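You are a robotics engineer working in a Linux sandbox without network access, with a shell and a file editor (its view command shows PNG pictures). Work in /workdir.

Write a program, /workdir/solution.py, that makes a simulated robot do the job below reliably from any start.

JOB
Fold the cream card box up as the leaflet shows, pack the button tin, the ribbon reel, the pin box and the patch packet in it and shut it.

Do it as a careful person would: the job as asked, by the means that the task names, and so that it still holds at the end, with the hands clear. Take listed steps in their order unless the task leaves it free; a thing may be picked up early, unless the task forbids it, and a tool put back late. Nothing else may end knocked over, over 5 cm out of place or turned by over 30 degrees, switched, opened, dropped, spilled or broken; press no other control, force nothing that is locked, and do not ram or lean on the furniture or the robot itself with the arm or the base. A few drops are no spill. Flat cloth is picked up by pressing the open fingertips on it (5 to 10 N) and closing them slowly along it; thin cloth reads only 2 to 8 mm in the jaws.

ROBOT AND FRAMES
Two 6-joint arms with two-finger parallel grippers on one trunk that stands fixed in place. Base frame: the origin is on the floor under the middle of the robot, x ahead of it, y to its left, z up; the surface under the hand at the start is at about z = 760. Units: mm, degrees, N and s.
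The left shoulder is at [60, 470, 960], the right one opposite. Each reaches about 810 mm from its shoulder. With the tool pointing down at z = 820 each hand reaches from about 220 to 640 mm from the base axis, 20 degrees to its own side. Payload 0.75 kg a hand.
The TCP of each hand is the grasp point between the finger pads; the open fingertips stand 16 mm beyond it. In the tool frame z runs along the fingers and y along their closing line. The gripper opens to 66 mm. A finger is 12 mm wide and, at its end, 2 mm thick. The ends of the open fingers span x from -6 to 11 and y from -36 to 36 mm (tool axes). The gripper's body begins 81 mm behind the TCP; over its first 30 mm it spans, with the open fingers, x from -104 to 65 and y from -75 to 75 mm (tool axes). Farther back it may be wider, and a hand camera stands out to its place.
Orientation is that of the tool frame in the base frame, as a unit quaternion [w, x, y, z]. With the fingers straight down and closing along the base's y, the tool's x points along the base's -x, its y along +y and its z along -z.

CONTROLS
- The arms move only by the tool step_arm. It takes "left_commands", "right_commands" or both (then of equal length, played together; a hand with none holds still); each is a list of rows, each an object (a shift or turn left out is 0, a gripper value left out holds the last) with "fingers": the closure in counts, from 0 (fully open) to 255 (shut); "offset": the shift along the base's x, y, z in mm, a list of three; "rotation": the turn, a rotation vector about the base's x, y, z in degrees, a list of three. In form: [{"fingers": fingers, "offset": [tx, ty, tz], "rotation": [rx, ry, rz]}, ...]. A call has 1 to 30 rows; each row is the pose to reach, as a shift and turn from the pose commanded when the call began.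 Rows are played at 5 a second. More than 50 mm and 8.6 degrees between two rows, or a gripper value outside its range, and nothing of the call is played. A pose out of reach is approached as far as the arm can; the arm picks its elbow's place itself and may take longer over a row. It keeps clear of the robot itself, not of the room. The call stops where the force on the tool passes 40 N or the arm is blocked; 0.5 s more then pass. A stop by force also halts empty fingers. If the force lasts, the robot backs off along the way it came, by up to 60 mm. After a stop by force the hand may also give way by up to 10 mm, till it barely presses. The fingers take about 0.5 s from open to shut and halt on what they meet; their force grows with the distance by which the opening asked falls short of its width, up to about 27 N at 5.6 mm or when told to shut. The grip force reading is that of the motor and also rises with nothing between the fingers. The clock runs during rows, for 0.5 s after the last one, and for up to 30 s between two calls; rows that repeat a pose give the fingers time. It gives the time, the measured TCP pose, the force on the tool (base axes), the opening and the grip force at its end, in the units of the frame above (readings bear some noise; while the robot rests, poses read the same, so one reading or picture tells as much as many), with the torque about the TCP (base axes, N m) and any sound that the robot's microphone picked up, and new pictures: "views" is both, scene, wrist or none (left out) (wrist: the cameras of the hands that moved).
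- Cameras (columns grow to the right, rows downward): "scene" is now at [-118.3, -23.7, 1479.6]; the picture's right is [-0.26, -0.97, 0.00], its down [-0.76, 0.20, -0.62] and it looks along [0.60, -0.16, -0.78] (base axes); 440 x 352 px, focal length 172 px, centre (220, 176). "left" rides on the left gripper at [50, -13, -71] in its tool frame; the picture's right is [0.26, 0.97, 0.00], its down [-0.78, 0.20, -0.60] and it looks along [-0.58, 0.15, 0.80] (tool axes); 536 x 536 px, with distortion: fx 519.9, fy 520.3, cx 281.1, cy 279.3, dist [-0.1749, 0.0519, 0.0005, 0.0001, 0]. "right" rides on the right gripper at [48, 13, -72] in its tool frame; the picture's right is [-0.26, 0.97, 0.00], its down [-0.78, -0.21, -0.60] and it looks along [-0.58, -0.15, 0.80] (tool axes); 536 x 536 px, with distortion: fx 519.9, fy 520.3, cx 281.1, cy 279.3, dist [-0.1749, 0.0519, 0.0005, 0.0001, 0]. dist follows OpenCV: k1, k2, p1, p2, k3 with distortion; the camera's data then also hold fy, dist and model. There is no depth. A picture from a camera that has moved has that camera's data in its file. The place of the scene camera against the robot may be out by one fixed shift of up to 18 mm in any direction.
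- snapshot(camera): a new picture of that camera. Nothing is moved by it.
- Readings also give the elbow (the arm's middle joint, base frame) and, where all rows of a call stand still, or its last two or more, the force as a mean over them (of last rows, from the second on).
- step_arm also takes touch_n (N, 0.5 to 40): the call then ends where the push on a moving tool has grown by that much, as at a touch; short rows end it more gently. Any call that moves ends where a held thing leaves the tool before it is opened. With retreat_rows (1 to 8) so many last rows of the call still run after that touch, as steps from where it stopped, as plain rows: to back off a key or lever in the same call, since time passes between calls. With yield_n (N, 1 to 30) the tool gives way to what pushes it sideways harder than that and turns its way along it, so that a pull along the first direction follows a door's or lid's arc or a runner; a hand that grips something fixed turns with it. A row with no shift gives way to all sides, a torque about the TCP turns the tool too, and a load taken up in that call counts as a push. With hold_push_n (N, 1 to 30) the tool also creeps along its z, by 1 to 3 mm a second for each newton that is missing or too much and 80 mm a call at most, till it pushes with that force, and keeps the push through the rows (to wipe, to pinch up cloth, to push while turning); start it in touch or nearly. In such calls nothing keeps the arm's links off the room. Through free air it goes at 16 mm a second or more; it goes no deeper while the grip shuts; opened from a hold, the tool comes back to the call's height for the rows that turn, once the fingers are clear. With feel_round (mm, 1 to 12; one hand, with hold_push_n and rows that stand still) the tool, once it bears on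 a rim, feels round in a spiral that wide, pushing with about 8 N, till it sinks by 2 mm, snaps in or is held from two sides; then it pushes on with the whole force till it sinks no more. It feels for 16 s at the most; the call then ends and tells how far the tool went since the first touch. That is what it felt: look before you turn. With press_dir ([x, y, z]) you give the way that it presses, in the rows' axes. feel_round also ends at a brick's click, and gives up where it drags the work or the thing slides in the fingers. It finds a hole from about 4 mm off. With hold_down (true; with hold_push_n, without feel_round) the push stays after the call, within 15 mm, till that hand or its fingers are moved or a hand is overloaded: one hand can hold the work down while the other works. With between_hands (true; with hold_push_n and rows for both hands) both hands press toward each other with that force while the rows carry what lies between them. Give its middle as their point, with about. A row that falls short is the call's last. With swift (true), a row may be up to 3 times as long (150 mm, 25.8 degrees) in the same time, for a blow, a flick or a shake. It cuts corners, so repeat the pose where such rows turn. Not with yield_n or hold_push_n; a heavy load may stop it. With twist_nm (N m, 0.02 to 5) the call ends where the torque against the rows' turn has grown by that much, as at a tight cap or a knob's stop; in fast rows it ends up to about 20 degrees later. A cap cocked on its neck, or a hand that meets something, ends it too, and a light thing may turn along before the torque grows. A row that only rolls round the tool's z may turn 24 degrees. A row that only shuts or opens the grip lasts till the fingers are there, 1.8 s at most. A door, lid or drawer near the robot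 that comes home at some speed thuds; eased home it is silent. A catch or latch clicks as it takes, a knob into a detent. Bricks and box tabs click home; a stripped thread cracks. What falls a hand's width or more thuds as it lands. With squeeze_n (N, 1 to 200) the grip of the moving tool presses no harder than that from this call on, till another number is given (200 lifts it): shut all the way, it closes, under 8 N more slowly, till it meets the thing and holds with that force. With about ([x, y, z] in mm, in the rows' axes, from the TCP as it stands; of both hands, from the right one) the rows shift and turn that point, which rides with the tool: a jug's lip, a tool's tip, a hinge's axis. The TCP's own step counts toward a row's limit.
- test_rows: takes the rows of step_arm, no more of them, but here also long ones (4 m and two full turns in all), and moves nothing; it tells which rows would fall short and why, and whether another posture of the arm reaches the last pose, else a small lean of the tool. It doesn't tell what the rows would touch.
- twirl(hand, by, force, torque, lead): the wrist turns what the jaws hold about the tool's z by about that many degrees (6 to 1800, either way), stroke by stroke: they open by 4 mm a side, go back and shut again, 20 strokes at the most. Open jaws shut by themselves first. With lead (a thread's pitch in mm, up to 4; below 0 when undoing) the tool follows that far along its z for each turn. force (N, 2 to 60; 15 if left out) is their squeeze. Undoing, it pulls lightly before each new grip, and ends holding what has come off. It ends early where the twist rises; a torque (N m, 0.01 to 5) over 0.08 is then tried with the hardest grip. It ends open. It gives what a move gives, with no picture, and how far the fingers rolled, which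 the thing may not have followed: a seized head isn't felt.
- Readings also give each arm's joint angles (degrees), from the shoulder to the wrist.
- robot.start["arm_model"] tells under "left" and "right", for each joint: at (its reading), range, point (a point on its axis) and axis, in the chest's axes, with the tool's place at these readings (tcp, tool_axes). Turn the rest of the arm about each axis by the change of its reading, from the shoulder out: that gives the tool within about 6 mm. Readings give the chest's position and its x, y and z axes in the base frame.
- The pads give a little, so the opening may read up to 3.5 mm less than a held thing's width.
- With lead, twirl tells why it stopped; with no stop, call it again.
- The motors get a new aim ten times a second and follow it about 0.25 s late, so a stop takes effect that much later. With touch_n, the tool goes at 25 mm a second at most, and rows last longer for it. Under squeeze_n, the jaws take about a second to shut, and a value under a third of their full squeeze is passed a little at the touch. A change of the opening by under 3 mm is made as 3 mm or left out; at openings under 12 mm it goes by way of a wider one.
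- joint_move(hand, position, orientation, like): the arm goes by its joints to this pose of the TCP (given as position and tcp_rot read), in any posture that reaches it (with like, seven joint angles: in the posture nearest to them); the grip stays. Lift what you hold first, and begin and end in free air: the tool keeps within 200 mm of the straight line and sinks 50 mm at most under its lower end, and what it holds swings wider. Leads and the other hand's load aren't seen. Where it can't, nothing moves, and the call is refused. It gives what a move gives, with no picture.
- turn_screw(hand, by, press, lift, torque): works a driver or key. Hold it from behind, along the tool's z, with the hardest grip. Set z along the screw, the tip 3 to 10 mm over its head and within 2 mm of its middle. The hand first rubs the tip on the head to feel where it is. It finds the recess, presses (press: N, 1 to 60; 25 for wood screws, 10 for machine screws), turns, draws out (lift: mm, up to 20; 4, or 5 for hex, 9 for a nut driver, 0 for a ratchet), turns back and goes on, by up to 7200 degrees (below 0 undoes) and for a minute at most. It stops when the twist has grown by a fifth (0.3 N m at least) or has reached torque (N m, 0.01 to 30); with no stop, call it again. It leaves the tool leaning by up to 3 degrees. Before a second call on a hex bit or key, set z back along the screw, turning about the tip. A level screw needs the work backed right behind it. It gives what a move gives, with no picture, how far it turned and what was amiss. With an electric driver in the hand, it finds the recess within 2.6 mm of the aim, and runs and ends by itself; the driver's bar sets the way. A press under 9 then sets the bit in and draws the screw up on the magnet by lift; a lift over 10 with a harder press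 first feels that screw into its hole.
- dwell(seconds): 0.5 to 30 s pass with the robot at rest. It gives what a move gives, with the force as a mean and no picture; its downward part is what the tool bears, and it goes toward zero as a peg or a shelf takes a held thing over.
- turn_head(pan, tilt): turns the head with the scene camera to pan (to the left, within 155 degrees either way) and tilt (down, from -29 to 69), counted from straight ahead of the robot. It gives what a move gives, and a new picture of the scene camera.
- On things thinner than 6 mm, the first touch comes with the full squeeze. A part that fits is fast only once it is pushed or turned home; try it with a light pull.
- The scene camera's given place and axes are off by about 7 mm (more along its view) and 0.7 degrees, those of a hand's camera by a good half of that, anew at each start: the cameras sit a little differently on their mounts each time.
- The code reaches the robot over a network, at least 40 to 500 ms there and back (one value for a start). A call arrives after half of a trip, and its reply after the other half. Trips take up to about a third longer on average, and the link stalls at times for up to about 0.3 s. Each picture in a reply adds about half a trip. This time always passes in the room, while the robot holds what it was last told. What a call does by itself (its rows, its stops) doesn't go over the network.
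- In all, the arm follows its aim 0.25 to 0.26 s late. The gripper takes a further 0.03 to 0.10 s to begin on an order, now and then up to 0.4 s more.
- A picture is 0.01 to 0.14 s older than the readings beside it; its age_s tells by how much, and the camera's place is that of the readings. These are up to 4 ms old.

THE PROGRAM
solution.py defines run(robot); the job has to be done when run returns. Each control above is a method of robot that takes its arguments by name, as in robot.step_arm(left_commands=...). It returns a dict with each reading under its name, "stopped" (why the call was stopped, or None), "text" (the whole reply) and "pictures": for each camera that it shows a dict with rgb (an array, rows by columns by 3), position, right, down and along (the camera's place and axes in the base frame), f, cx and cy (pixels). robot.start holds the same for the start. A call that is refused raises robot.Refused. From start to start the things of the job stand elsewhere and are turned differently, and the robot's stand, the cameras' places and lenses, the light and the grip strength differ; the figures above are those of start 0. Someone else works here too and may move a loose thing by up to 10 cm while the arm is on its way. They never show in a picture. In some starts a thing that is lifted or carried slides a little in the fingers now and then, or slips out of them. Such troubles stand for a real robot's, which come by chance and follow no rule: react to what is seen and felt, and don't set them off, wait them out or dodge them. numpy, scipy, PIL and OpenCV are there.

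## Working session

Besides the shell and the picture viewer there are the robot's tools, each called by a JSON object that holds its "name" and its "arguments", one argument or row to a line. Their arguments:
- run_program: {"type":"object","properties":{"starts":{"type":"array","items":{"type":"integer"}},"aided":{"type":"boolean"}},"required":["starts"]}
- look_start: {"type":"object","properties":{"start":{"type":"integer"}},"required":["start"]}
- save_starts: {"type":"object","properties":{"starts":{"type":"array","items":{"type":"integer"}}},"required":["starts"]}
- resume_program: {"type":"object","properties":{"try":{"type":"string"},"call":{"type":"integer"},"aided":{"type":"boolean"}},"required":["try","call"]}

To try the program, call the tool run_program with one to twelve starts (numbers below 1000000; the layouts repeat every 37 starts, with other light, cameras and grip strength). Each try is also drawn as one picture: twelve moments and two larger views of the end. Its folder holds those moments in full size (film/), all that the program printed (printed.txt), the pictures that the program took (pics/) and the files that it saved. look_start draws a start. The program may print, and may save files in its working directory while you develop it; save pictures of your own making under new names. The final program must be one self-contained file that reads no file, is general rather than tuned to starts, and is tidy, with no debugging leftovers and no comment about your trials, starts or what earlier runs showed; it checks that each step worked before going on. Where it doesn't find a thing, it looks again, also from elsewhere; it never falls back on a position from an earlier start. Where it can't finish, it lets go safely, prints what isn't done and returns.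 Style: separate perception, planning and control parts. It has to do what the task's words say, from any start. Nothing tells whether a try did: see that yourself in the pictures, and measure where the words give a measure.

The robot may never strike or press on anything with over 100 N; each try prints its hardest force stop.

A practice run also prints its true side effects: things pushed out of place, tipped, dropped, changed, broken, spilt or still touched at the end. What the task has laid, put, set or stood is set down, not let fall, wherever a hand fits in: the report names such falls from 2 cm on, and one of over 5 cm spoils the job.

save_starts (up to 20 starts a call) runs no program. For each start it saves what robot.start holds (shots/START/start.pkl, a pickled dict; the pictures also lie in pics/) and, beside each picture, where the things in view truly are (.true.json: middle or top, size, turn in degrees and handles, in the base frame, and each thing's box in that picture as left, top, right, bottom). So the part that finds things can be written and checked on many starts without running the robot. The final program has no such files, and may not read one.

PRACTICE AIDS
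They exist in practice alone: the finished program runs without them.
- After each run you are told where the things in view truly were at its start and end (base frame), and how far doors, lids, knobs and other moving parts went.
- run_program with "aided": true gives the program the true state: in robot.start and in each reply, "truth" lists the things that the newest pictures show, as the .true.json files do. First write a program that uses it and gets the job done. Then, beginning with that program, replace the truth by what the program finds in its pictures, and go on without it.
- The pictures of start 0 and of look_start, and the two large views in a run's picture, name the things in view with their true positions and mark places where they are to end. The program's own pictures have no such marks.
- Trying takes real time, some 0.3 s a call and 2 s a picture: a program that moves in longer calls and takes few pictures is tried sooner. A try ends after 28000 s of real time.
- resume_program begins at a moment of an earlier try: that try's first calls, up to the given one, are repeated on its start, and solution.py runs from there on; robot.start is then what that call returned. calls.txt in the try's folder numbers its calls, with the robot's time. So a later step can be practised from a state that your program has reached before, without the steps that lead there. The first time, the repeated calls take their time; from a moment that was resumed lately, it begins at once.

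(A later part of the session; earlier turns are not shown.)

```bash
cd /workdir && wc -l src/*.py && grep -n "def \|^class " src/e_job.py && sed -n '/def swing_lid/,$p' src/e_job.py
```

```text
  383 src/a_geometry.py
  454 src/b_perception.py
  434 src/c_planning.py
  385 src/d_control.py
  399 src/e_job.py
 2055 total
7:class Job:
10:    def __init__(self, robot):
18:    def steps(self):
32:    def scene(self):
37:    def survey(self, hand, x=0.0, y=0.0, panels=(), or_else=()):
63:    def calibrate(self, hand, targets, box_known):
76:    def park(self, hand):
82:    def alone(self, hand):
89:    def find_work(self):
112:    def tray_corners(self):
115:    def shift_box(self, x, y, yaw, within=8.0, look_at=(0, 0)):
129:    def crease(self, name, goal, enough, look_at, depth=None, outside=0.0, strokes=7):
149:    def fold_sides(self):
158:    def fold_ears(self):
172:    def crease_hem(self):
175:    def crease_front(self):
179:    def tuck_front(self):
209:    def crease_lid(self):
215:    def pinch_back_ears(self):
225:    def raise_lid(self):
250:    def note_things(self, view):
256:    def likely_places(self, name):
265:    def locate(self, name):
279:    def packed(self, name):
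283:    def obstacles(self, name):
290:    def plan_move(self, name):
303:    def move_thing(self, name):
320:    def pack(self):
339:    def swing_lid(self):
365:    def shut(self):
386:    def finish(self):
390:def run(robot):
    def swing_lid(self):
        """The left hand holds the box down while the right one brings the lid over, till the wings are in."""
        left, right = self.left, self.right
        self.survey(self.alone(left), -30, 30)
        approach, anchor = plan_anchor(left.arm, self.box, 53)
        left.travel(above(anchor, 45), 0.0)
        left.servo([above(anchor, 7)], 6, tries=2)
        left.follow([anchor], 2)
        left.press(15)
        self.room.fence_y = self.box.pose[1, 3] - 20
        self.survey(right, 0, -130)
        self.room.fence_y = np.inf
        total = self.box.angles['back'] + self.box.angles['lid']
        (start, gap), back = behind(self.box, total, 12), -42 * self.box.pose[:3, 1]
        right.travel(shift(*back + (0, 0, 150)) @ start, gap)
        right.follow([shift(*back + (0, 0, 20)) @ start, start], 10)
        right.follow([behind(self.box, angle) for angle in np.linspace(total + 5, 130, 13)], 8)
        left.follow([above(anchor, 10)], 2)
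        let_go(left, 90)
        right.servo([behind(self.box, angle) for angle in (137, 144, 151, 158)], 6, tries=1)
        right.follow([brace(self.box, 158, wide=True)], 5, squeeze_n=27)
        right.servo([brace(self.box, 158)], 2, within=0.8, limit=15)
        self.box = self.box.but({'back': 89.5})
        self.box.expect('lid', 67, 5.5)
        self.box.expect('flap', self.box.angles['flap'], 12.0)

    def shut(self):
        left, right = self.left, self.right
        self.shift_box(*self.station, within=10)
        self.swing_lid()
        held = Box(self.box.pose)
        self.survey(left, -20, 50)
        *path, (top, _) = plan_flap(left.arm, self.box, right.aim())
        left.travel(drawn_back(path[0][0], 70), path[0][1])
        left.servo(path[:1], 8, within=1.5, tries=2)
        for step in path[1:]:
            left.servo([step], within=1.5, limit=15, tries=2)
        right.follow([brace(held, 175)], 2)
        right.press(12)
        left.relax()
        left.follow([drawn_back(left.aim(), 40)], 5)
        left.follow([(above(top, 45), 0.0)], 8)
        left.follow([top], 3)
        left.press(20)
        left.rise()
        let_go(right, 80)

    def finish(self):
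        pass


def run(robot):
    job = Job(robot)
    steps = job.steps()
    try:
        while steps:
            steps[0][1]()
            steps.pop(0)
    except (Unfinished, robot.Refused) as reason:
        print('Not done: %s (%s).' % ('; '.join(text for text, _ in steps), reason))
    job.finish()
```

```bash
cd /workdir && sed -n '/^def behind/,$p' src/c_planning.py; cat dev/x1.py; cat dev/b.sh; cat dev/ed.py
```

```text
def behind(box, total, out=0.0):
    """Pose and gap with a fingertip behind the lid, where the back wall and the lid are bent by a total angle."""
    back = min(90.0, np.interp(total, (25, 95, 104), (25, 85, 90)))
    dip, radius = np.interp(total, (25, 120, 160), (40, 50, 66)), np.interp(total, (130, 158), (153, 110))
    out += (173 - radius) * np.tan(np.radians(max(0.0, dip + 23 - total))) + 2 * (total < 130)
    point = section('lid', -142.7 - radius, out, back=back, lid=total - back)
    return tip_pose(box.facing(rot('x', 90 - dip)), box.point(15, *point), 9.0), 18.0


def brace(box, total, wide=False):
    """For the right hand: one fingertip on the lid, the other behind the back wall, or if wide still clear of it."""
    angles = {'back': 90, 'lid': total - 90}
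    front = section('lid', -193, **angles)
    rear = front - OPEN * heading(172 - total) if wide else section('back', -130, **angles)
    return across(box, 15, rear, front)


def plan_flap(arm, box, other):
    """For the left hand, from the front: one fingertip over the lid's edge, the other bends the flap and leads it in.

    The last pose is for pressing the lid home.
    """
    total = box.angles['back'] + box.angles['lid']

    def path(option):
        rise, turn, lean = option
        steps = [(total, flap) for flap in (32, 60, 80, 96, 110)]
        steps += [(down, 110 - 0.8 * (down - 162)) for down in (162, 166, 169, 172)]
        points = [section('flap', -343, back=89, lid=down - 89, flap=flap) for down, flap in steps]
        rows = [across(box, -35, point + 30 * heading(180 - rise), point, turn, lean) for point in points]
        return rows + [(tip_pose(rows[0][0][:3, :3], box.point(-20, 62, 56)), 0.0)]

    def poses(option):
        return [T for T, _ in path(option)]

    return path(easiest(arm, itertools.product((48, 40), (0, 180, 168, -168), (0, 12, -12)), poses,
                        lambda option: 0.1 * (abs(option[2]) - option[0]) + 0.2 * abs(wrap(option[1], 180))
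                        + 0.5 * max(0.0, 25 - clearance(poses(option)[0], other))))
def setup(job):
    f=Job.swing_lid
    def sw(self): OPT['trace']=2; OPT['keys']=['back','lid','flap','wing+','wing-']; OPT['cams']=('scene',); f(self)
    Job.swing_lid=sw
def extra(job):
    job.link.call('dwell',seconds=10); note(job.right,'end',cams=('scene','right'))
#!/bin/bash
cd /workdir; cat src/[a-e]_*.py dev/shim.py "$@" > solution.py; python3 -m py_compile solution.py
def sub(f,a,b,n=1):
    f='/workdir/'+(f if '/' in f else 'src/'+[x for x in __import__('os').listdir('/workdir/src') if x.startswith(f)][0]); s=open(f).read()
    assert s.count(a)>=1,('missing',a[:60]); assert n==0 or s.count(a)==n,('count',s.count(a),a[:60]); open(f,'w').write(s.replace(a,b))
def cut(f,a,b,new):
    f='/workdir/'+(f if '/' in f else 'src/'+[x for x in __import__('os').listdir('/workdir/src') if x.startswith(f)][0]); s=open(f).read()
    i=s.index(a); j=s.index(b,i+1) if b else len(s); open(f,'w').write(s[:i]+new+s[j:])
```

```bash
cd /workdir && cat src/a_geometry.py
```

```text
"""Folds the cream card box up, packs the four things from the tray in it and shuts it.

The file has five parts: geometry and models, perception, planning, control, and the job itself.
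Poses are 4 x 4 matrices in the base frame; lengths are in mm, angles in degrees, forces in N.
"""
import itertools
import re

import cv2
import numpy as np
from scipy.optimize import least_squares
from scipy.spatial.transform import Rotation

TABLE = 760.0


class Unfinished(Exception):
    """A step of the job could not be brought about."""


# ======================================================================================
# Geometry
# ======================================================================================

def unit(v):
    v = np.asarray(v, float)
    return v / np.linalg.norm(v)


def heading(angle):
    return np.array([np.cos(np.radians(angle)), np.sin(np.radians(angle))])


def bearing(v):
    return float(np.degrees(np.arctan2(v[1], v[0])))


def wrap(angle, period=360.0):
    return (angle + period / 2) % period - period / 2


def rot(axis, angle):
    x, y, z = np.eye(3)['xyz'.index(axis)] if isinstance(axis, str) else unit(axis)
    cos, sin = heading(angle)
    K = np.array([[0, -z, y], [z, 0, -x], [-y, x, 0]])
    return np.eye(3) + sin * K + (1 - cos) * K @ K


def rotvec(R):
    return Rotation.from_matrix(R).as_rotvec(degrees=True)


def from_rotvec(v):
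    size = np.linalg.norm(v)
    return rot(v, size) if size > 1e-12 else np.eye(3)


def ortho(R):
    u, _, vt = np.linalg.svd(R)
    return u @ vt


def pose(R, p):
    T = np.eye(4)
    T[:3, :3] = R
    T[:3, 3] = p
    return T


def shift(x, y, z):
    return pose(np.eye(3), (x, y, z))


def inv(T):
    return pose(T[:3, :3].T, -T[:3, :3].T @ T[:3, 3])


def apply(T, points):
    return np.asarray(points, float) @ T[:3, :3].T + T[:3, 3]


def turn_about(axis, point, angle):
    R = rot(axis, angle)
    return pose(R, point - R @ np.asarray(point, float))


def twist(x, about=np.zeros(3)):
    """The small motion x = (rotation vector, shift), turning about a point."""
    R = from_rotvec(x[:3])
    return pose(R, about - R @ about + x[3:6])


def apart(A, B):
    """Distance and angle between two poses."""
    return np.linalg.norm(B[:3, 3] - A[:3, 3]), np.linalg.norm(rotvec(B[:3, :3] @ A[:3, :3].T))


def blend(A, B, t):
    R = from_rotvec(t * rotvec(B[:3, :3] @ A[:3, :3].T)) @ A[:3, :3]
    return pose(R, A[:3, 3] + t * (B[:3, 3] - A[:3, 3]))


def above(T, height):
    return shift(0, 0, height) @ T


def drawn_back(T, length):
    return T @ shift(0, 0, -length)


def on_table(x, y, yaw):
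    return pose(rot('z', yaw), (x, y, TABLE))


def place_of(T):
    return np.array([T[0, 3], T[1, 3], bearing(T[:2, 0])])


def inside(polygon, x, y):
    within = np.zeros(np.shape(x), bool)
    for (x0, y0), (x1, y1) in zip(polygon, polygon[1:] + polygon[:1]):
        if y0 != y1:
            within ^= ((y0 > y) != (y1 > y)) & (x < x0 + (y - y0) * (x1 - x0) / (y1 - y0))
    return within


# ======================================================================================
# Model of the arms
# ======================================================================================

DOWN = np.diag([-1.0, 1.0, -1.0])
TIP = np.array([2.9, 0.0, 16.7])  # midway between the fingertips, in the tool frame
OPEN = 66.0
SHOULDER = {'left': np.array([60.0, 470.0, 960.0]), 'right': np.array([60.0, -470.0, 960.0])}
AXES = 'zyyzyz'
LINKS = ((0, 0, 0), (59.5, 0, 300), (0, 0, 200), (0, 0, 100), (0, 0, 104.8), (0, 0, 95.1))
MASSES = ((1, (20, 0, 200), 0.8), (2, (0, 0, 100), 0.33), (3, (0, 0, 60), 0.4),
          (4, (0, 0, 45), 0.12), (5, (-15, 0, 15), 0.75))
# Joint ranges, narrowed so as to keep off the stretched elbow and the straight wrist.
RANGES = np.array([[-170, 170], [-100, 66], [24, 168], [-168, 168], [19, 121], [-168, 168]], float)
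SAG = np.array([0.14, 0.14, 0.13, 0.3, 0.28, 0.3])  # degrees per N m of weight
COMPLIANCE = np.array([0.2, 0.18, 0.2, 0.4, 0.4, 0.5])  # degrees per N m of push
MOUNT = {
    'right': pose(ortho(np.array([[-0.2565, 0.9665, 0], [-0.776, -0.206, -0.596], [-0.576, -0.153, 0.803]]).T),
                  (48.6, 13.3, -73.4)),
    'left': pose(ortho(np.array([[0.2565, 0.9665, 0], [-0.776, 0.206, -0.596], [-0.576, 0.153, 0.803]]).T),
                 (48.8, -13.2, -72.4))}


def joint_frames(side, q):
    """The frames of the six joints, and that of the tool."""
    T = shift(*SHOULDER[side])
    chain = []
    for axis, angle, link in zip(AXES, q, LINKS):
        T = T @ pose(rot(axis, angle), (0, 0, 0))
        chain.append(T)
        T = T @ shift(*link)
    return chain + [T]


def forward(side, q):
    return joint_frames(side, q)[-1]


def inverse(side, T):
    """Joint angles for a tool pose with the elbow up, or None out of reach."""
    wrist = T[:3, 3] - 199.9 * T[:3, 2] - SHOULDER[side]
    upper, fore, crook = np.hypot(59.5, 300), 300.0, bearing((300, 59.5))
    cos = (wrist @ wrist - upper ** 2 - fore ** 2) / (2 * upper * fore)
    if abs(cos) > 1:
        return None
    bend = np.degrees(np.arccos(cos))
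    q1 = bearing(wrist)
    q2 = bearing((wrist[2], np.hypot(*wrist[:2]))) - bearing((upper, 0) + fore * heading(bend)) - crook
    q3 = bend + crook
    M = (rot('z', q1) @ rot('y', q2 + q3)).T @ T[:3, :3]
    q5 = np.degrees(np.arccos(np.clip(M[2, 2], -1, 1)))
    return np.array([q1, q2, q3, bearing(M[:2, 2]), q5, bearing((-M[2, 0], M[2, 1]))])


def torques(chain, point, force, joints=6):
    """What a force at a point asks of the first joints, in N m."""
    result = np.zeros(6)
    for j, frame in enumerate(chain[:joints]):
        result[j] = frame[:3, 'xyz'.index(AXES[j])] @ np.cross(point - frame[:3, 3], force) / 1000
    return result


def weight_torques(chain):
    return sum(torques(chain, apply(chain[k], centre), (0, 0, -9.81 * mass), k + 1) for k, centre, mass in MASSES)


def finger_points(sign, gap):
    """Points on the edges of one finger, in the tool frame."""
    return np.array([(x, sign * (gap / 2 + y), TIP[2] - h) for h in np.linspace(0, 62, 12)
                     for x, y in ((-2 - 0.41 * h, 0.12 * h), (7.8 + 0.41 * h, 0.12 * h),
                                  (7.8 + 0.25 * h, 1.3 + 0.43 * h), (-2 - 0.25 * h, 1.3 + 0.43 * h))])


def tip_pose(R, point, y=0.0, x=0.0):
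    """The tool pose that has the place (x, y) in the plane of the fingertips at a point."""
    return pose(R, np.asarray(point, float) - R @ (TIP + (x, y, 0)))


class Arm:
    """An arm's true geometry: offsets of its six joints, of its camera's mount and of its foot."""

    def __init__(self, side):
        self.side = side
        self.offsets = np.zeros(18)
        self.calibrated = False

    def foot(self):
        return twist(self.offsets[12:], SHOULDER[self.side])

    def mount(self):
        return MOUNT[self.side] @ twist(self.offsets[6:12])

    def tool(self, q):
        return self.foot() @ forward(self.side, q + self.offsets[:6])

    def camera(self, q):
        return self.tool(q) @ self.mount()

    def joints(self, T):
        q = inverse(self.side, inv(self.foot()) @ T)
        return None if q is None else q - self.offsets[:6]

    def ease(self, *path):
        """How many degrees the joints keep inside their ranges along a path; negative if it can't be done."""
        Q = [self.joints(T) for T in path]
        if any(q is None for q in Q):
            return -999.0
        Q = np.array(Q)
        if len(Q) > 1 and np.abs(np.diff(Q, axis=0)).max() > 150:
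            return -500.0
        return float(min((Q - RANGES[:, 0]).min(), (RANGES[:, 1] - Q).min()))


# ======================================================================================
# Model of the box
# ======================================================================================
# Box frame: origin under the middle of the floor, y toward the front wall, z up.
# '+' names the panels on the side of +x, which lies away from the robot.

CARD = 3.0


def mirrored(points):
    return [(-x, y) for x, y in points][::-1]


def symmetric(points):
    return points + mirrored(points)


SIDE = [(96.5, -88.4), (147.3, -88.4), (147.3, 88.4), (96.5, 88.4)]
FRONT_EAR = [(99.6, 88.4), (145.6, 88.4), (145.6, 127.5), (135.4, 148), (99.6, 148)]
BACK_EAR = [(99.6, -146), (135.4, -146), (145.6, -126.7), (145.6, -88.4), (99.6, -88.4)]
WING = [(91.5, -309.4), (135.1, -291.8), (135, -195.4), (127.5, -180), (118.5, -166), (109, -156),
        (100, -150), (91.5, -148.5)]
SLOT = [(35, 82.6), (35, 87), (71.2, 87), (71.2, 82.6)]
# name: parent, middle of the crease, direction away from the parent, outline in the flat blank
PANELS = {
    'floor': (None, None, None, symmetric([(96.5, -91.5), (96.5, 91.5)])),
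    'side+': ('floor', (96.5, 0), (1, 0), SIDE),
    'side-': ('floor', (-96.5, 0), (-1, 0), mirrored(SIDE)),
    'front ear+': ('side+', (122, 88.4), (0, 1), FRONT_EAR),
    'front ear-': ('side-', (-122, 88.4), (0, 1), mirrored(FRONT_EAR)),
    'back ear+': ('side+', (122, -88.4), (0, -1), BACK_EAR),
    'back ear-': ('side-', (-122, -88.4), (0, -1), mirrored(BACK_EAR)),
    'front': ('floor', (0, 91.5), (0, 1), symmetric([(97.5, 91.5), (97.5, 142.6)])),
    'top': ('front', (0, 142.6), (0, 1), symmetric([(94, 142.6), (94, 149.3)])),
    'inner': ('top', (0, 149.3), (0, 1),
              symmetric([(94, 149.3), (91.6, 198.4), (71, 198.4), (69, 201.3), (38, 201.3), (36, 198.4)])),
    'back': ('floor', (0, -91.5), (0, -1), symmetric([(96.5, -142.7), (96.5, -91.5)])),
    'lid': ('back', (0, -142.7), (0, -1), symmetric([(92.9, -316), (92.9, -142.7)])),
    'wing+': ('lid', (91.5, -230), (1, 0), WING),
    'wing-': ('lid', (-91.5, -230), (-1, 0), mirrored(WING)),
    'flap': ('lid', (0, -316), (0, -1), symmetric([(75.1, -358.6), (87.5, -316)]))}
NAMES = list(PANELS)
TUCKED = {'side+': 89.0, 'side-': 89.0, 'front ear+': 89.6, 'front ear-': 89.6, 'front': 89.5, 'top': 84.0, 'inner': 95.0}
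HINGES = NAMES[1:]


def signed(name, sign):
    return name + ('+' if sign > 0 else '-')


def panel_frames(angles):
    """For each panel, the motion that takes it from the flat blank to its folded place."""
    frames = {'floor': np.eye(4)}
    for name in HINGES:
        parent, (x, y), (dx, dy), _ = PANELS[name]
        angle = angles.get(name, 0.0)
        frames[name] = frames[parent] @ turn_about((dy, -dx, 0), (x, y, CARD / 2), angle) if angle else frames[parent]
    return frames


def outline_samples(step=5.0):
    """Rows of (panel, x, y, outward x, outward y, panel across a crease or -1, panel across a slit or -1)."""
    def panel_at(point, among):
        return next((NAMES.index(other) for other in among if inside(PANELS[other][3], *point)), -1)

    rows = []
    for index, name in enumerate(NAMES):
        others = [other for other in NAMES if other != name]
        joined = [other for other in others if name == PANELS[other][0] or other == PANELS[name][0]]
        for polygon in [PANELS[name][3]] + ([SLOT, mirrored(SLOT)] if name == 'floor' else []):
            corners = np.array(polygon, float)
            for a, b in zip(corners, np.roll(corners, -1, 0)):
                count = int(np.linalg.norm(b - a) / step + 0.2)
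                out = unit((b - a)[::-1] * (1, -1))
                for t in (np.arange(count) + 0.5) / max(count, 1):
                    p = a + t * (b - a)
                    rows.append((index, *p, *out, panel_at(p + 0.5 * out, joined), panel_at(p + 4.2 * out, NAMES)))
    return np.array(rows, float)


SAMPLES = outline_samples()


def rest_angle(reached):
    """Where a crease springs back to from the farthest angle that it was bent to."""
    return max(0.0, 0.6 * (reached - 14))


class Box:
    """What is known of the box: its pose, the angles of its creases, and how far each is in doubt."""

    def __init__(self, T, angles=None, doubt=None):
        self.pose = T
        self.angles = {**dict.fromkeys(HINGES, 0.0), **(angles or {})}
        self.doubt = dict(doubt or {})

    def expect(self, name, angle, doubt=8.0):
        self.angles[name] = float(angle)
        self.doubt[name] = doubt

    def but(self, angles, doubt=0.0):
        """The same box with some creases at other angles."""
        return Box(self.pose, {**self.angles, **angles}, {**self.doubt, **dict.fromkeys(angles, doubt)})

    def point(self, x, y, z):
        return apply(self.pose, (x, y, z))

    def facing(self, R):
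        """A tool orientation that is given in the box's axes, counted from straight down."""
        return self.pose[:3, :3] @ R @ DOWN

    def rim(self):
        """Points along the edges of the panels that stand off the table."""
        frames = panel_frames(self.angles)
        stack = np.array([frames[name] for name in NAMES])[SAMPLES[:, 0].astype(int)]
        points = np.einsum('nij,nj->ni', stack[:, :3], np.c_[SAMPLES[:, 1:3], [(CARD / 2, 1)] * len(SAMPLES)])
        return apply(self.pose, points[points[:, 2] > 8])


# ======================================================================================
# Model of the things to pack
# ======================================================================================

# name: hue in degrees, size (long, short, height), whether it is round
THINGS = {'ribbon reel': (355, (50, 50, 20), True), 'pin box': (50, (52, 36, 18), False),
          'patch packet': (130, (56, 42, 20), False), 'button tin': (225, (49, 49, 20), True)}
SHELF = TABLE + 3.3  # the floors of the tray and of the box


class Thing:
    """A thing that lies at (x, y, yaw), with its size as it lies."""

    def __init__(self, name, place, size=None):
        self.name, self.place = name, np.array(place, float)
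        self.size, self.round = size or THINGS[name][1], THINGS[name][2]

    def pose(self):
        return pose(rot('z', self.place[2]), (*self.place[:2], SHELF))

    def outline(self):
        """Points round its foot and its top."""
        ring = np.array([heading(angle) for angle in range(0, 360, 15)])
        ring = ring if self.round else ring / abs(ring).max(1, keepdims=True)
        return apply(self.pose(), [(x, y, z) for z in (0, self.size[2]) for x, y in ring * self.size[:2] / 2])
```

```bash
cd /workdir && cat src/d_control.py
```

```text
# ======================================================================================
# Control
# ======================================================================================

class Link:
    """The robot, and its newest reply."""

    def __init__(self, robot):
        self.robot = robot
        self.reply = robot.start
        self.clicks = 0
        self.hands = []

    def call(self, control, **arguments):
        reply = getattr(self.robot, control)(**arguments)
        if 'left_position' in reply:
            self.reply = reply
        self.clicks += sum(line.count('click') for line in re.findall('heard.*', reply['text']))
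        return reply

    def picture(self, camera):
        return self.call('snapshot', camera=camera)['pictures'][camera]


class Hand:
    """Moves one soft arm along true poses: its orders allow for sag, friction and the push that is wanted."""

    def __init__(self, link, side, room):
        self.link, self.side, self.room, self.arm = link, side, room, Arm(side)
        self.q = self.joints()  # what the arm is meant to be at
        self.gap = OPEN
        self.push = np.zeros(3)
        self.slack = np.zeros(6)  # at which end of its friction each joint stands
        self.bias = np.zeros(6)
        self.ordered = forward(side, self.q - SAG * weight_torques(joint_frames(side, self.q)))
        self.in_step = False  # whether the robot's commanded pose is known to be self.ordered
        self.lost_hold = False
        link.hands.append(self)

    def reading(self, name):
        return self.link.reply[self.side + '_' + name]

    def read_pose(self):
        w, x, y, z = self.reading('tcp_rot')
        return pose(Rotation.from_quat((x, y, z, w)).as_matrix(), self.reading('position'))

    def joints(self):
        return inverse(self.side, self.read_pose())

    def now(self):
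        return self.arm.tool(self.joints())

    def aim(self):
        return self.arm.tool(self.q)

    def opening(self):
        return self.reading('finger_gap')

    def force(self):
        return np.array(self.link.reply.get(self.side + '_mean force', self.reading('wrist_force')))

    def error(self):
        return apply(self.now(), TIP) - apply(self.aim(), TIP)

    def order(self, q):
        """The pose to command so that the joints come to q and the fingertips push with self.push."""
        chain = joint_frames(self.side, q)
        weight, load = weight_torques(chain), torques(chain, apply(chain[-1], TIP), self.push)
        loaded = 1.7 * np.clip(load / 4, -1, 1)
        self.slack = np.clip(self.slack + 5 * (q - self.q) + np.clip(0.15 * load, -0.4, 0.4),
                             np.maximum(loaded, 0) - 1, np.minimum(loaded, 0) + 1)
        self.q = q
        friction = np.array([0.18, 0.2 + 0.085 * abs(weight[1]), 0.33, 0.2, 0.23, 0.15])
        return forward(self.side, q - SAG * weight + COMPLIANCE * load + self.slack * friction + self.bias)

    def row(self, T, gap):
        return {'offset': (T[:3, 3] - self.ordered[:3, 3]).tolist(),
                'rotation': rotvec(T[:3, :3] @ self.ordered[:3, :3].T).tolist(),
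                'fingers': float(np.clip((65.9 - gap) / 0.2595, 0, 255)) if gap > 0 else 255.0}

    def send(self, orders, **options):
        """Plays (pose, gap) orders, while another hand keeps up its push.  Tells whether they ran to their end."""
        while orders:
            distance, angle = apart(self.ordered, orders[0][0])
            steps = int(max(distance / 45, angle / 8)) + 1
            orders = [(blend(self.ordered, orders[0][0], k / steps), orders[0][1]) for k in range(1, steps)] + orders
            played = {self: orders[:30]}
            played.update({other: [(other.order(other.q), other.gap)] * len(played[self])
                           for other in self.link.hands if other is not self and other.push.any()})
            reply = self.link.call('step_arm', **options, **{
                hand.side + '_commands': [hand.row(*order) for order in rows] for hand, rows in played.items()})
            done = len(played[self])
            if 'out of reach' in reply['text']:
                self.in_step = False
            for hand, rows in played.items():
                hand.ordered = hand.read_pose() if reply['stopped'] else rows[-1][0]
                hand.in_step &= not reply['stopped']
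            if reply['stopped'] and 'held thing left' not in reply['stopped']:
                for hand in played:
                    hand.q, hand.push, hand.slack, hand.bias = hand.joints(), np.zeros(3), np.zeros(6), np.zeros(6)
                return False
            if reply['stopped']:
                self.lost_hold = True
                done = int(re.search(r'row (\d+)', reply['stopped']).group(1)) - 1
            orders = orders[done:]
        return True

    def follow(self, path, speed=6.0, gap=None, hold=0, push=(0, 0, 0), **options):
        """Goes along poses, or (pose, gap) pairs, at speed mm a row, and stays for hold more rows."""
        if gap is not None:
            self.gap = gap
        waypoints, start = [], self.aim()
        for item in path:
            T, end_gap = item if isinstance(item, tuple) else (item, self.gap)
            distance, angle = apart(start, T)
            steps = int(max(distance / speed, angle / min(7.0, 0.6 * speed))) + 1
            waypoints += [(self.arm.joints(blend(start, T, t)), self.gap + t * (end_gap - self.gap))
                          for t in np.arange(1, steps + 1) / steps]
            start, self.gap = T, end_gap
        if any(q is None for q, _ in waypoints):
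            raise Unfinished('a pose is out of the %s hand\'s reach' % self.side)
        waypoints += [(waypoints[-1][0] if waypoints else self.q, self.gap)] * hold
        orders = []
        for q, row_gap in waypoints:
            self.push = self.push + np.clip(np.asarray(push, float) - self.push, -3, 3)
            orders.append((self.order(q), row_gap))
        return self.send(orders, **options)

    def travel(self, T, gap=None, hold=0):
        """A free move along a line in joint space, kept from dipping and from swinging out to the leaflet."""
        start, end = self.q, self.arm.joints(T)
        if end is None:
            raise Unfinished('a pose is out of the %s hand\'s reach' % self.side)
        floor = min(self.aim()[2, 3], T[2, 3])
        allowed = max(self.room.overreach(self.aim()), self.room.overreach(T))
        path, previous = [self.aim()], self.aim()
        for t in np.linspace(0, 1, int(abs(end - start).max() / 2) + 2)[1:]:
            plain = self.arm.tool(start + t * (end - start))
            raised = shift(min(0.0, allowed - self.room.overreach(plain)), 0, max(0.0, floor - plain[2, 3])) @ plain
            here = raised if self.arm.joints(raised) is not None else plain
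            distance, angle = apart(path[-1], here)
            if distance > 34 or angle > 6.9:
                path.append(previous)
            previous = here
        if not self.follow(path[1:] + [T], 35, gap, hold):
            raise Unfinished('the %s hand met something on its way' % self.side)
        self.get_in_step()

    def get_in_step(self):
        """After a stop the commanded pose is uncertain; in free air it can be set anew."""
        if not self.in_step:
            T = self.order(self.q)
            x, y, z, w = Rotation.from_matrix(T[:3, :3]).as_quat().tolist()
            self.link.call('joint_move', hand=self.side, position=T[:3, 3].tolist(), orientation=[w, x, y, z],
                           like=self.reading('joint angles'))
            self.ordered, self.in_step = T, True

    def servo(self, path, speed=3.0, within=1.2, tries=3, limit=28.0, gap=None, hold=0, **options):
        """Follows a path, then leans into what error is left.  Tells whether the hand got there."""
        self.follow(path, speed, gap, hold, **options)
        for _ in range(tries):
            error = np.linalg.norm(self.error())
            if error < within or np.linalg.norm(self.force()) > limit:
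                break
            self.bias = self.bias + (self.q - self.joints()) * min(1.0, 5 / error)
            self.follow([], hold=1, **options)
        return np.linalg.norm(self.error()) < 2 * within

    def relax(self):
        """Takes the leaning back."""
        orders, steps = [], int(abs(self.bias).max() / 0.4) + 1
        if self.bias.any():
            for self.bias in np.linspace(self.bias, np.zeros(6), steps + 1)[1:]:
                orders.append((self.order(self.q), self.gap))
        self.send(orders)

    def trimmed(self, force):
        """The push to ask for next, so that the hand comes to press down with this force."""
        return np.array([*self.push[:2], np.clip(self.push[2] - 0.6 * (force - self.force()[2]), -force - 15, 0)])

    def press(self, force, within=3.0, aside=(0, 0)):
        push = (*aside, min(self.push[2], -0.7 * force))
        for _ in range(5):
            self.follow([], hold=max(2, int(abs(push[2] - self.push[2]) / 3) + 1), push=push)
            if abs(self.force()[2] - force) < within:
                break
            push = self.trimmed(force)

    def stand(self, T, force, gap=OPEN):
        """Sets the fingertips down from above at the pose T, and presses."""
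        self.servo([(above(T, 7), gap)], 10, within=1.0, tries=2)
        self.follow([T], 2)
        self.press(force)

    def over(self, T):
        """The pose straight above T at which the fingertips are clear."""
        return above(T, max(0.0, TABLE + self.room.height - apply(T, TIP)[2]))

    def rise(self):
        """Lets the push go and draws the hand straight up."""
        self.follow([], hold=max(0, int(abs(self.push).max() / 3) - 4))
        self.follow([above(self.aim(), 7)], 3)
        self.bias = np.zeros(6)
        self.follow([self.over(self.aim())], 18)
        self.get_in_step()

    def look(self):
        picture = self.link.picture(self.side)
        view = View(picture, self.now() @ self.arm.mount())
        view.joints = self.joints()
        view.mask_fingers(self.arm.mount(), self.opening(), 7 if self.arm.calibrated else 32)
        return view


def bend(hand, crease, start, goal, depth, outside=0.0):
    """One stroke.  Gives the angle that the panel got to; less than planned where it slipped off the finger."""
    tilt, force = -2.8 if start < 12 else 0.0, 24 if depth < 16 else 20
    hand.travel(hand.over(crease.at(0, OPEN, depth - outside)), OPEN)
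    if outside:
        hand.follow([crease.at(tilt, OPEN, depth - outside, 8)], 10)
    hand.stand(crease.at(tilt, OPEN, depth), force)

    gap, surplus = crease.gap(start, depth, tilt), 0.0
    if start < 32:
        hand.follow([(crease.at(tilt, gap + 2, depth), gap + 2)], 1.5, push=hand.push)
        hand.follow([crease.at(tilt, gap, depth)], 5, gap=0, hold=4, push=hand.push, squeeze_n=9)
        surplus = float(np.clip(hand.opening() - gap + 1, -6, 4))
    rows = crease.stroke(start, goal, depth + surplus)
    if start < 12:
        rows = [(start, t, gap + surplus) for t in (-2, -0.5, 1.5)] + rows

    reached = start
    for part in np.array_split(rows, (len(rows) + 3) // 4) if rows else []:
        riding = start < 32 and part[0][0] - part[0][1] < 38
        path = [(crease.at(t, g - 1, depth), g - (5 if riding else 1)) for _, t, g in part]
        angle, tilt, gap = part[-1]
        ran = hand.follow(path, 6 if riding else 8, path[0][1] if riding else None,
                          push=hand.trimmed(force if angle < 140 else force + 4), squeeze_n=9 if riding else 25)
        if not ran or (riding and hand.opening() < gap - 7):
            break
        reached = angle

    gap = min(OPEN, hand.opening() + 6)
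    hand.follow([(crease.at(tilt, gap, depth), gap)], 2, hand.opening(), push=(0, 0, -14))
    hand.follow([(crease.at(t, OPEN, depth), OPEN) for t in (min(tilt, 25), 0)], 5, push=(0, 0, -10))
    hand.rise()
    return reached


def sweep_ear(hand, rows):
    hand.travel(hand.over(rows[0][0]), OPEN)
    hand.stand(rows[0][0], 23)
    if all(hand.follow([row], 7, push=hand.trimmed(23), squeeze_n=12) for row in rows[1:9]):
        hand.follow([rows[9][0]], gap=0, hold=3, push=hand.push)
        hand.follow(rows[7:3:-1], 4, gap=12, push=(0, 0, -14))
    hand.follow([], gap=62.0, hold=2)
    hand.rise()


def drag(hand, path):
    """Takes the box by a wall and draws it over the table.  Tells whether the jaws held the card."""
    hand.travel(hand.over(path[0]), 34.0)
    hand.follow(path[:1], 9)
    hand.follow([], gap=0, hold=6, squeeze_n=25)
    held = hand.reading('grasp_force') > 10 and hand.opening() < 8
    if held:
        hand.servo(path[1:], 7, within=2.0, tries=2)
        hand.relax()
    hand.follow([], gap=34.0, hold=3)
    hand.rise()
    return held


def raise_wall(hand, lift, lay, inward):
    """Stands the front wall up and lays the inner wall over the ears, as far as it goes with ease."""
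    hand.travel(drawn_back(lift[0][0], 95), OPEN)
    hand.servo(lift[:1], 10, within=2.0, tries=1)
    hand.servo(lift[1:], 4, within=2.0, limit=14, push=3 * inward)
    for step in lay:
        hand.servo([step], within=2.0, limit=14, tries=2, squeeze_n=16)
        if hand.force()[2] > 16 or hand.reading('grasp_force') > 8:
            break


def swing_down(hand, path):
    hand.follow([(hand.over(path[0][0]), path[0][1])], 15)
    hand.servo(path[:1], 8, tries=2)
    for step in path[1:]:
        hand.servo([step], within=2.5, limit=24, tries=2, squeeze_n=20)


def press_top(presser, press, holder, inward):
    """Presses on the top of the front wall while the other hand's jaws work the tabs over their slots.

    Tells whether they were heard to click.
    """
    clicks = presser.link.clicks
    presser.relax()
    presser.follow([drawn_back(presser.aim(), 70)], 8)
    presser.travel(press[0], 0.0)
    presser.servo(press[1:2], 5, tries=2)
    presser.follow(press[2:], 2)
    for force in (26, 29, 31, 33, 34):
        holder.follow([], gap=13.0, hold=2)
        if presser.link.clicks >= clicks + 2:
            break
        presser.press(force, within=2.0, aside=0.4 * force * inward[:2])
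        holder.follow([], gap=0.0, hold=5, squeeze_n=20)
    holder.follow([], gap=34.0, hold=2)
    holder.relax()
    holder.rise()
    presser.rise()
    return presser.link.clicks > clicks


def pinch_corner(hand, rows):
    hand.travel(hand.over(rows[0][0]), OPEN)
    hand.servo(rows[:1], 10, within=2.0, tries=1)
    hand.follow(rows[1:4], 5, squeeze_n=25)
    hand.follow(rows[4:], 3, hold=3)
    hand.follow(rows[3:0:-1], 6)
    hand.rise()


def grip_card(hand, T, approach=70):
    """Comes along the fingers to a wall or flap and shuts the jaws on it.  Tells whether they hold card."""
    hand.travel(drawn_back(T, approach), 36.0)
    hand.servo([T], 8, within=1.5, tries=2)
    hand.follow([], gap=0.0, hold=6, squeeze_n=27)
    return hand.reading('grasp_force') > 10 and hand.opening() < 8


def let_go(hand, length=70):
    """Takes the push back, opens the jaws and draws them off along the fingers."""
    hand.follow([], hold=int(abs(hand.push).max() / 3))
    hand.relax()
    hand.follow([], gap=36.0 if hand.reading('grasp_force') > 5 and hand.opening() > 1 else None, hold=3)
    hand.follow([drawn_back(hand.aim(), length)], 10)
    hand.get_in_step()


def lower(hand, T):
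    """Goes straight down to a pose, stage by stage.  Tells whether the way was free."""
    for height in (46, 26, 6):
        if hand.aim()[2, 3] > T[2, 3] + height:
            hand.follow([above(T, height)], 7)
            if hand.error()[2] > 12:
                return False
    hand.servo([], within=1.0, tries=2, limit=14)
    hand.follow([T], 2, hold=1)
    return hand.error()[2] < 12


def holding(hand, hold):
    return abs(hand.opening() - hold.width + 1) < 5 and hand.reading('grasp_force') > 3


def take(hand, hold, thing):
    """Grips a thing from above and lifts it.  Tells whether it came along."""
    T = hold.on(thing)
    hand.servo([(above(T, 50), hold.wide)], 10, tries=1)
    if lower(hand, T):
        hand.follow([], gap=0.0, hold=8, squeeze_n=14)
    if not holding(hand, hold):
        hand.follow([], gap=hold.wide, hold=3)
    hand.relax()
    hand.follow([above(T, 8)], 3)
    hand.follow([above(T, hold.LIFT)], 10)
    return hand.gap == 0 and holding(hand, hold)


def put(hand, hold, thing):
    """Carries a held thing to its place and sets it down.  Tells whether the hand is rid of it."""
    T = hold.on(thing)
    hand.travel(above(T, hold.LIFT))
    hand.servo([], within=1.5, tries=2)
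    if holding(hand, hold) and (lower(hand, T) or not holding(hand, hold)):
        hand.follow([above(T, -1.5)], 2, hold=1)
        hand.follow([], gap=hold.narrow, hold=3)
        hand.follow([above(T, 26)], 5)
    hand.relax()
    hand.follow([above(T, hold.LIFT)], 10)
    return hand.gap > 0 or not holding(hand, hold)
```

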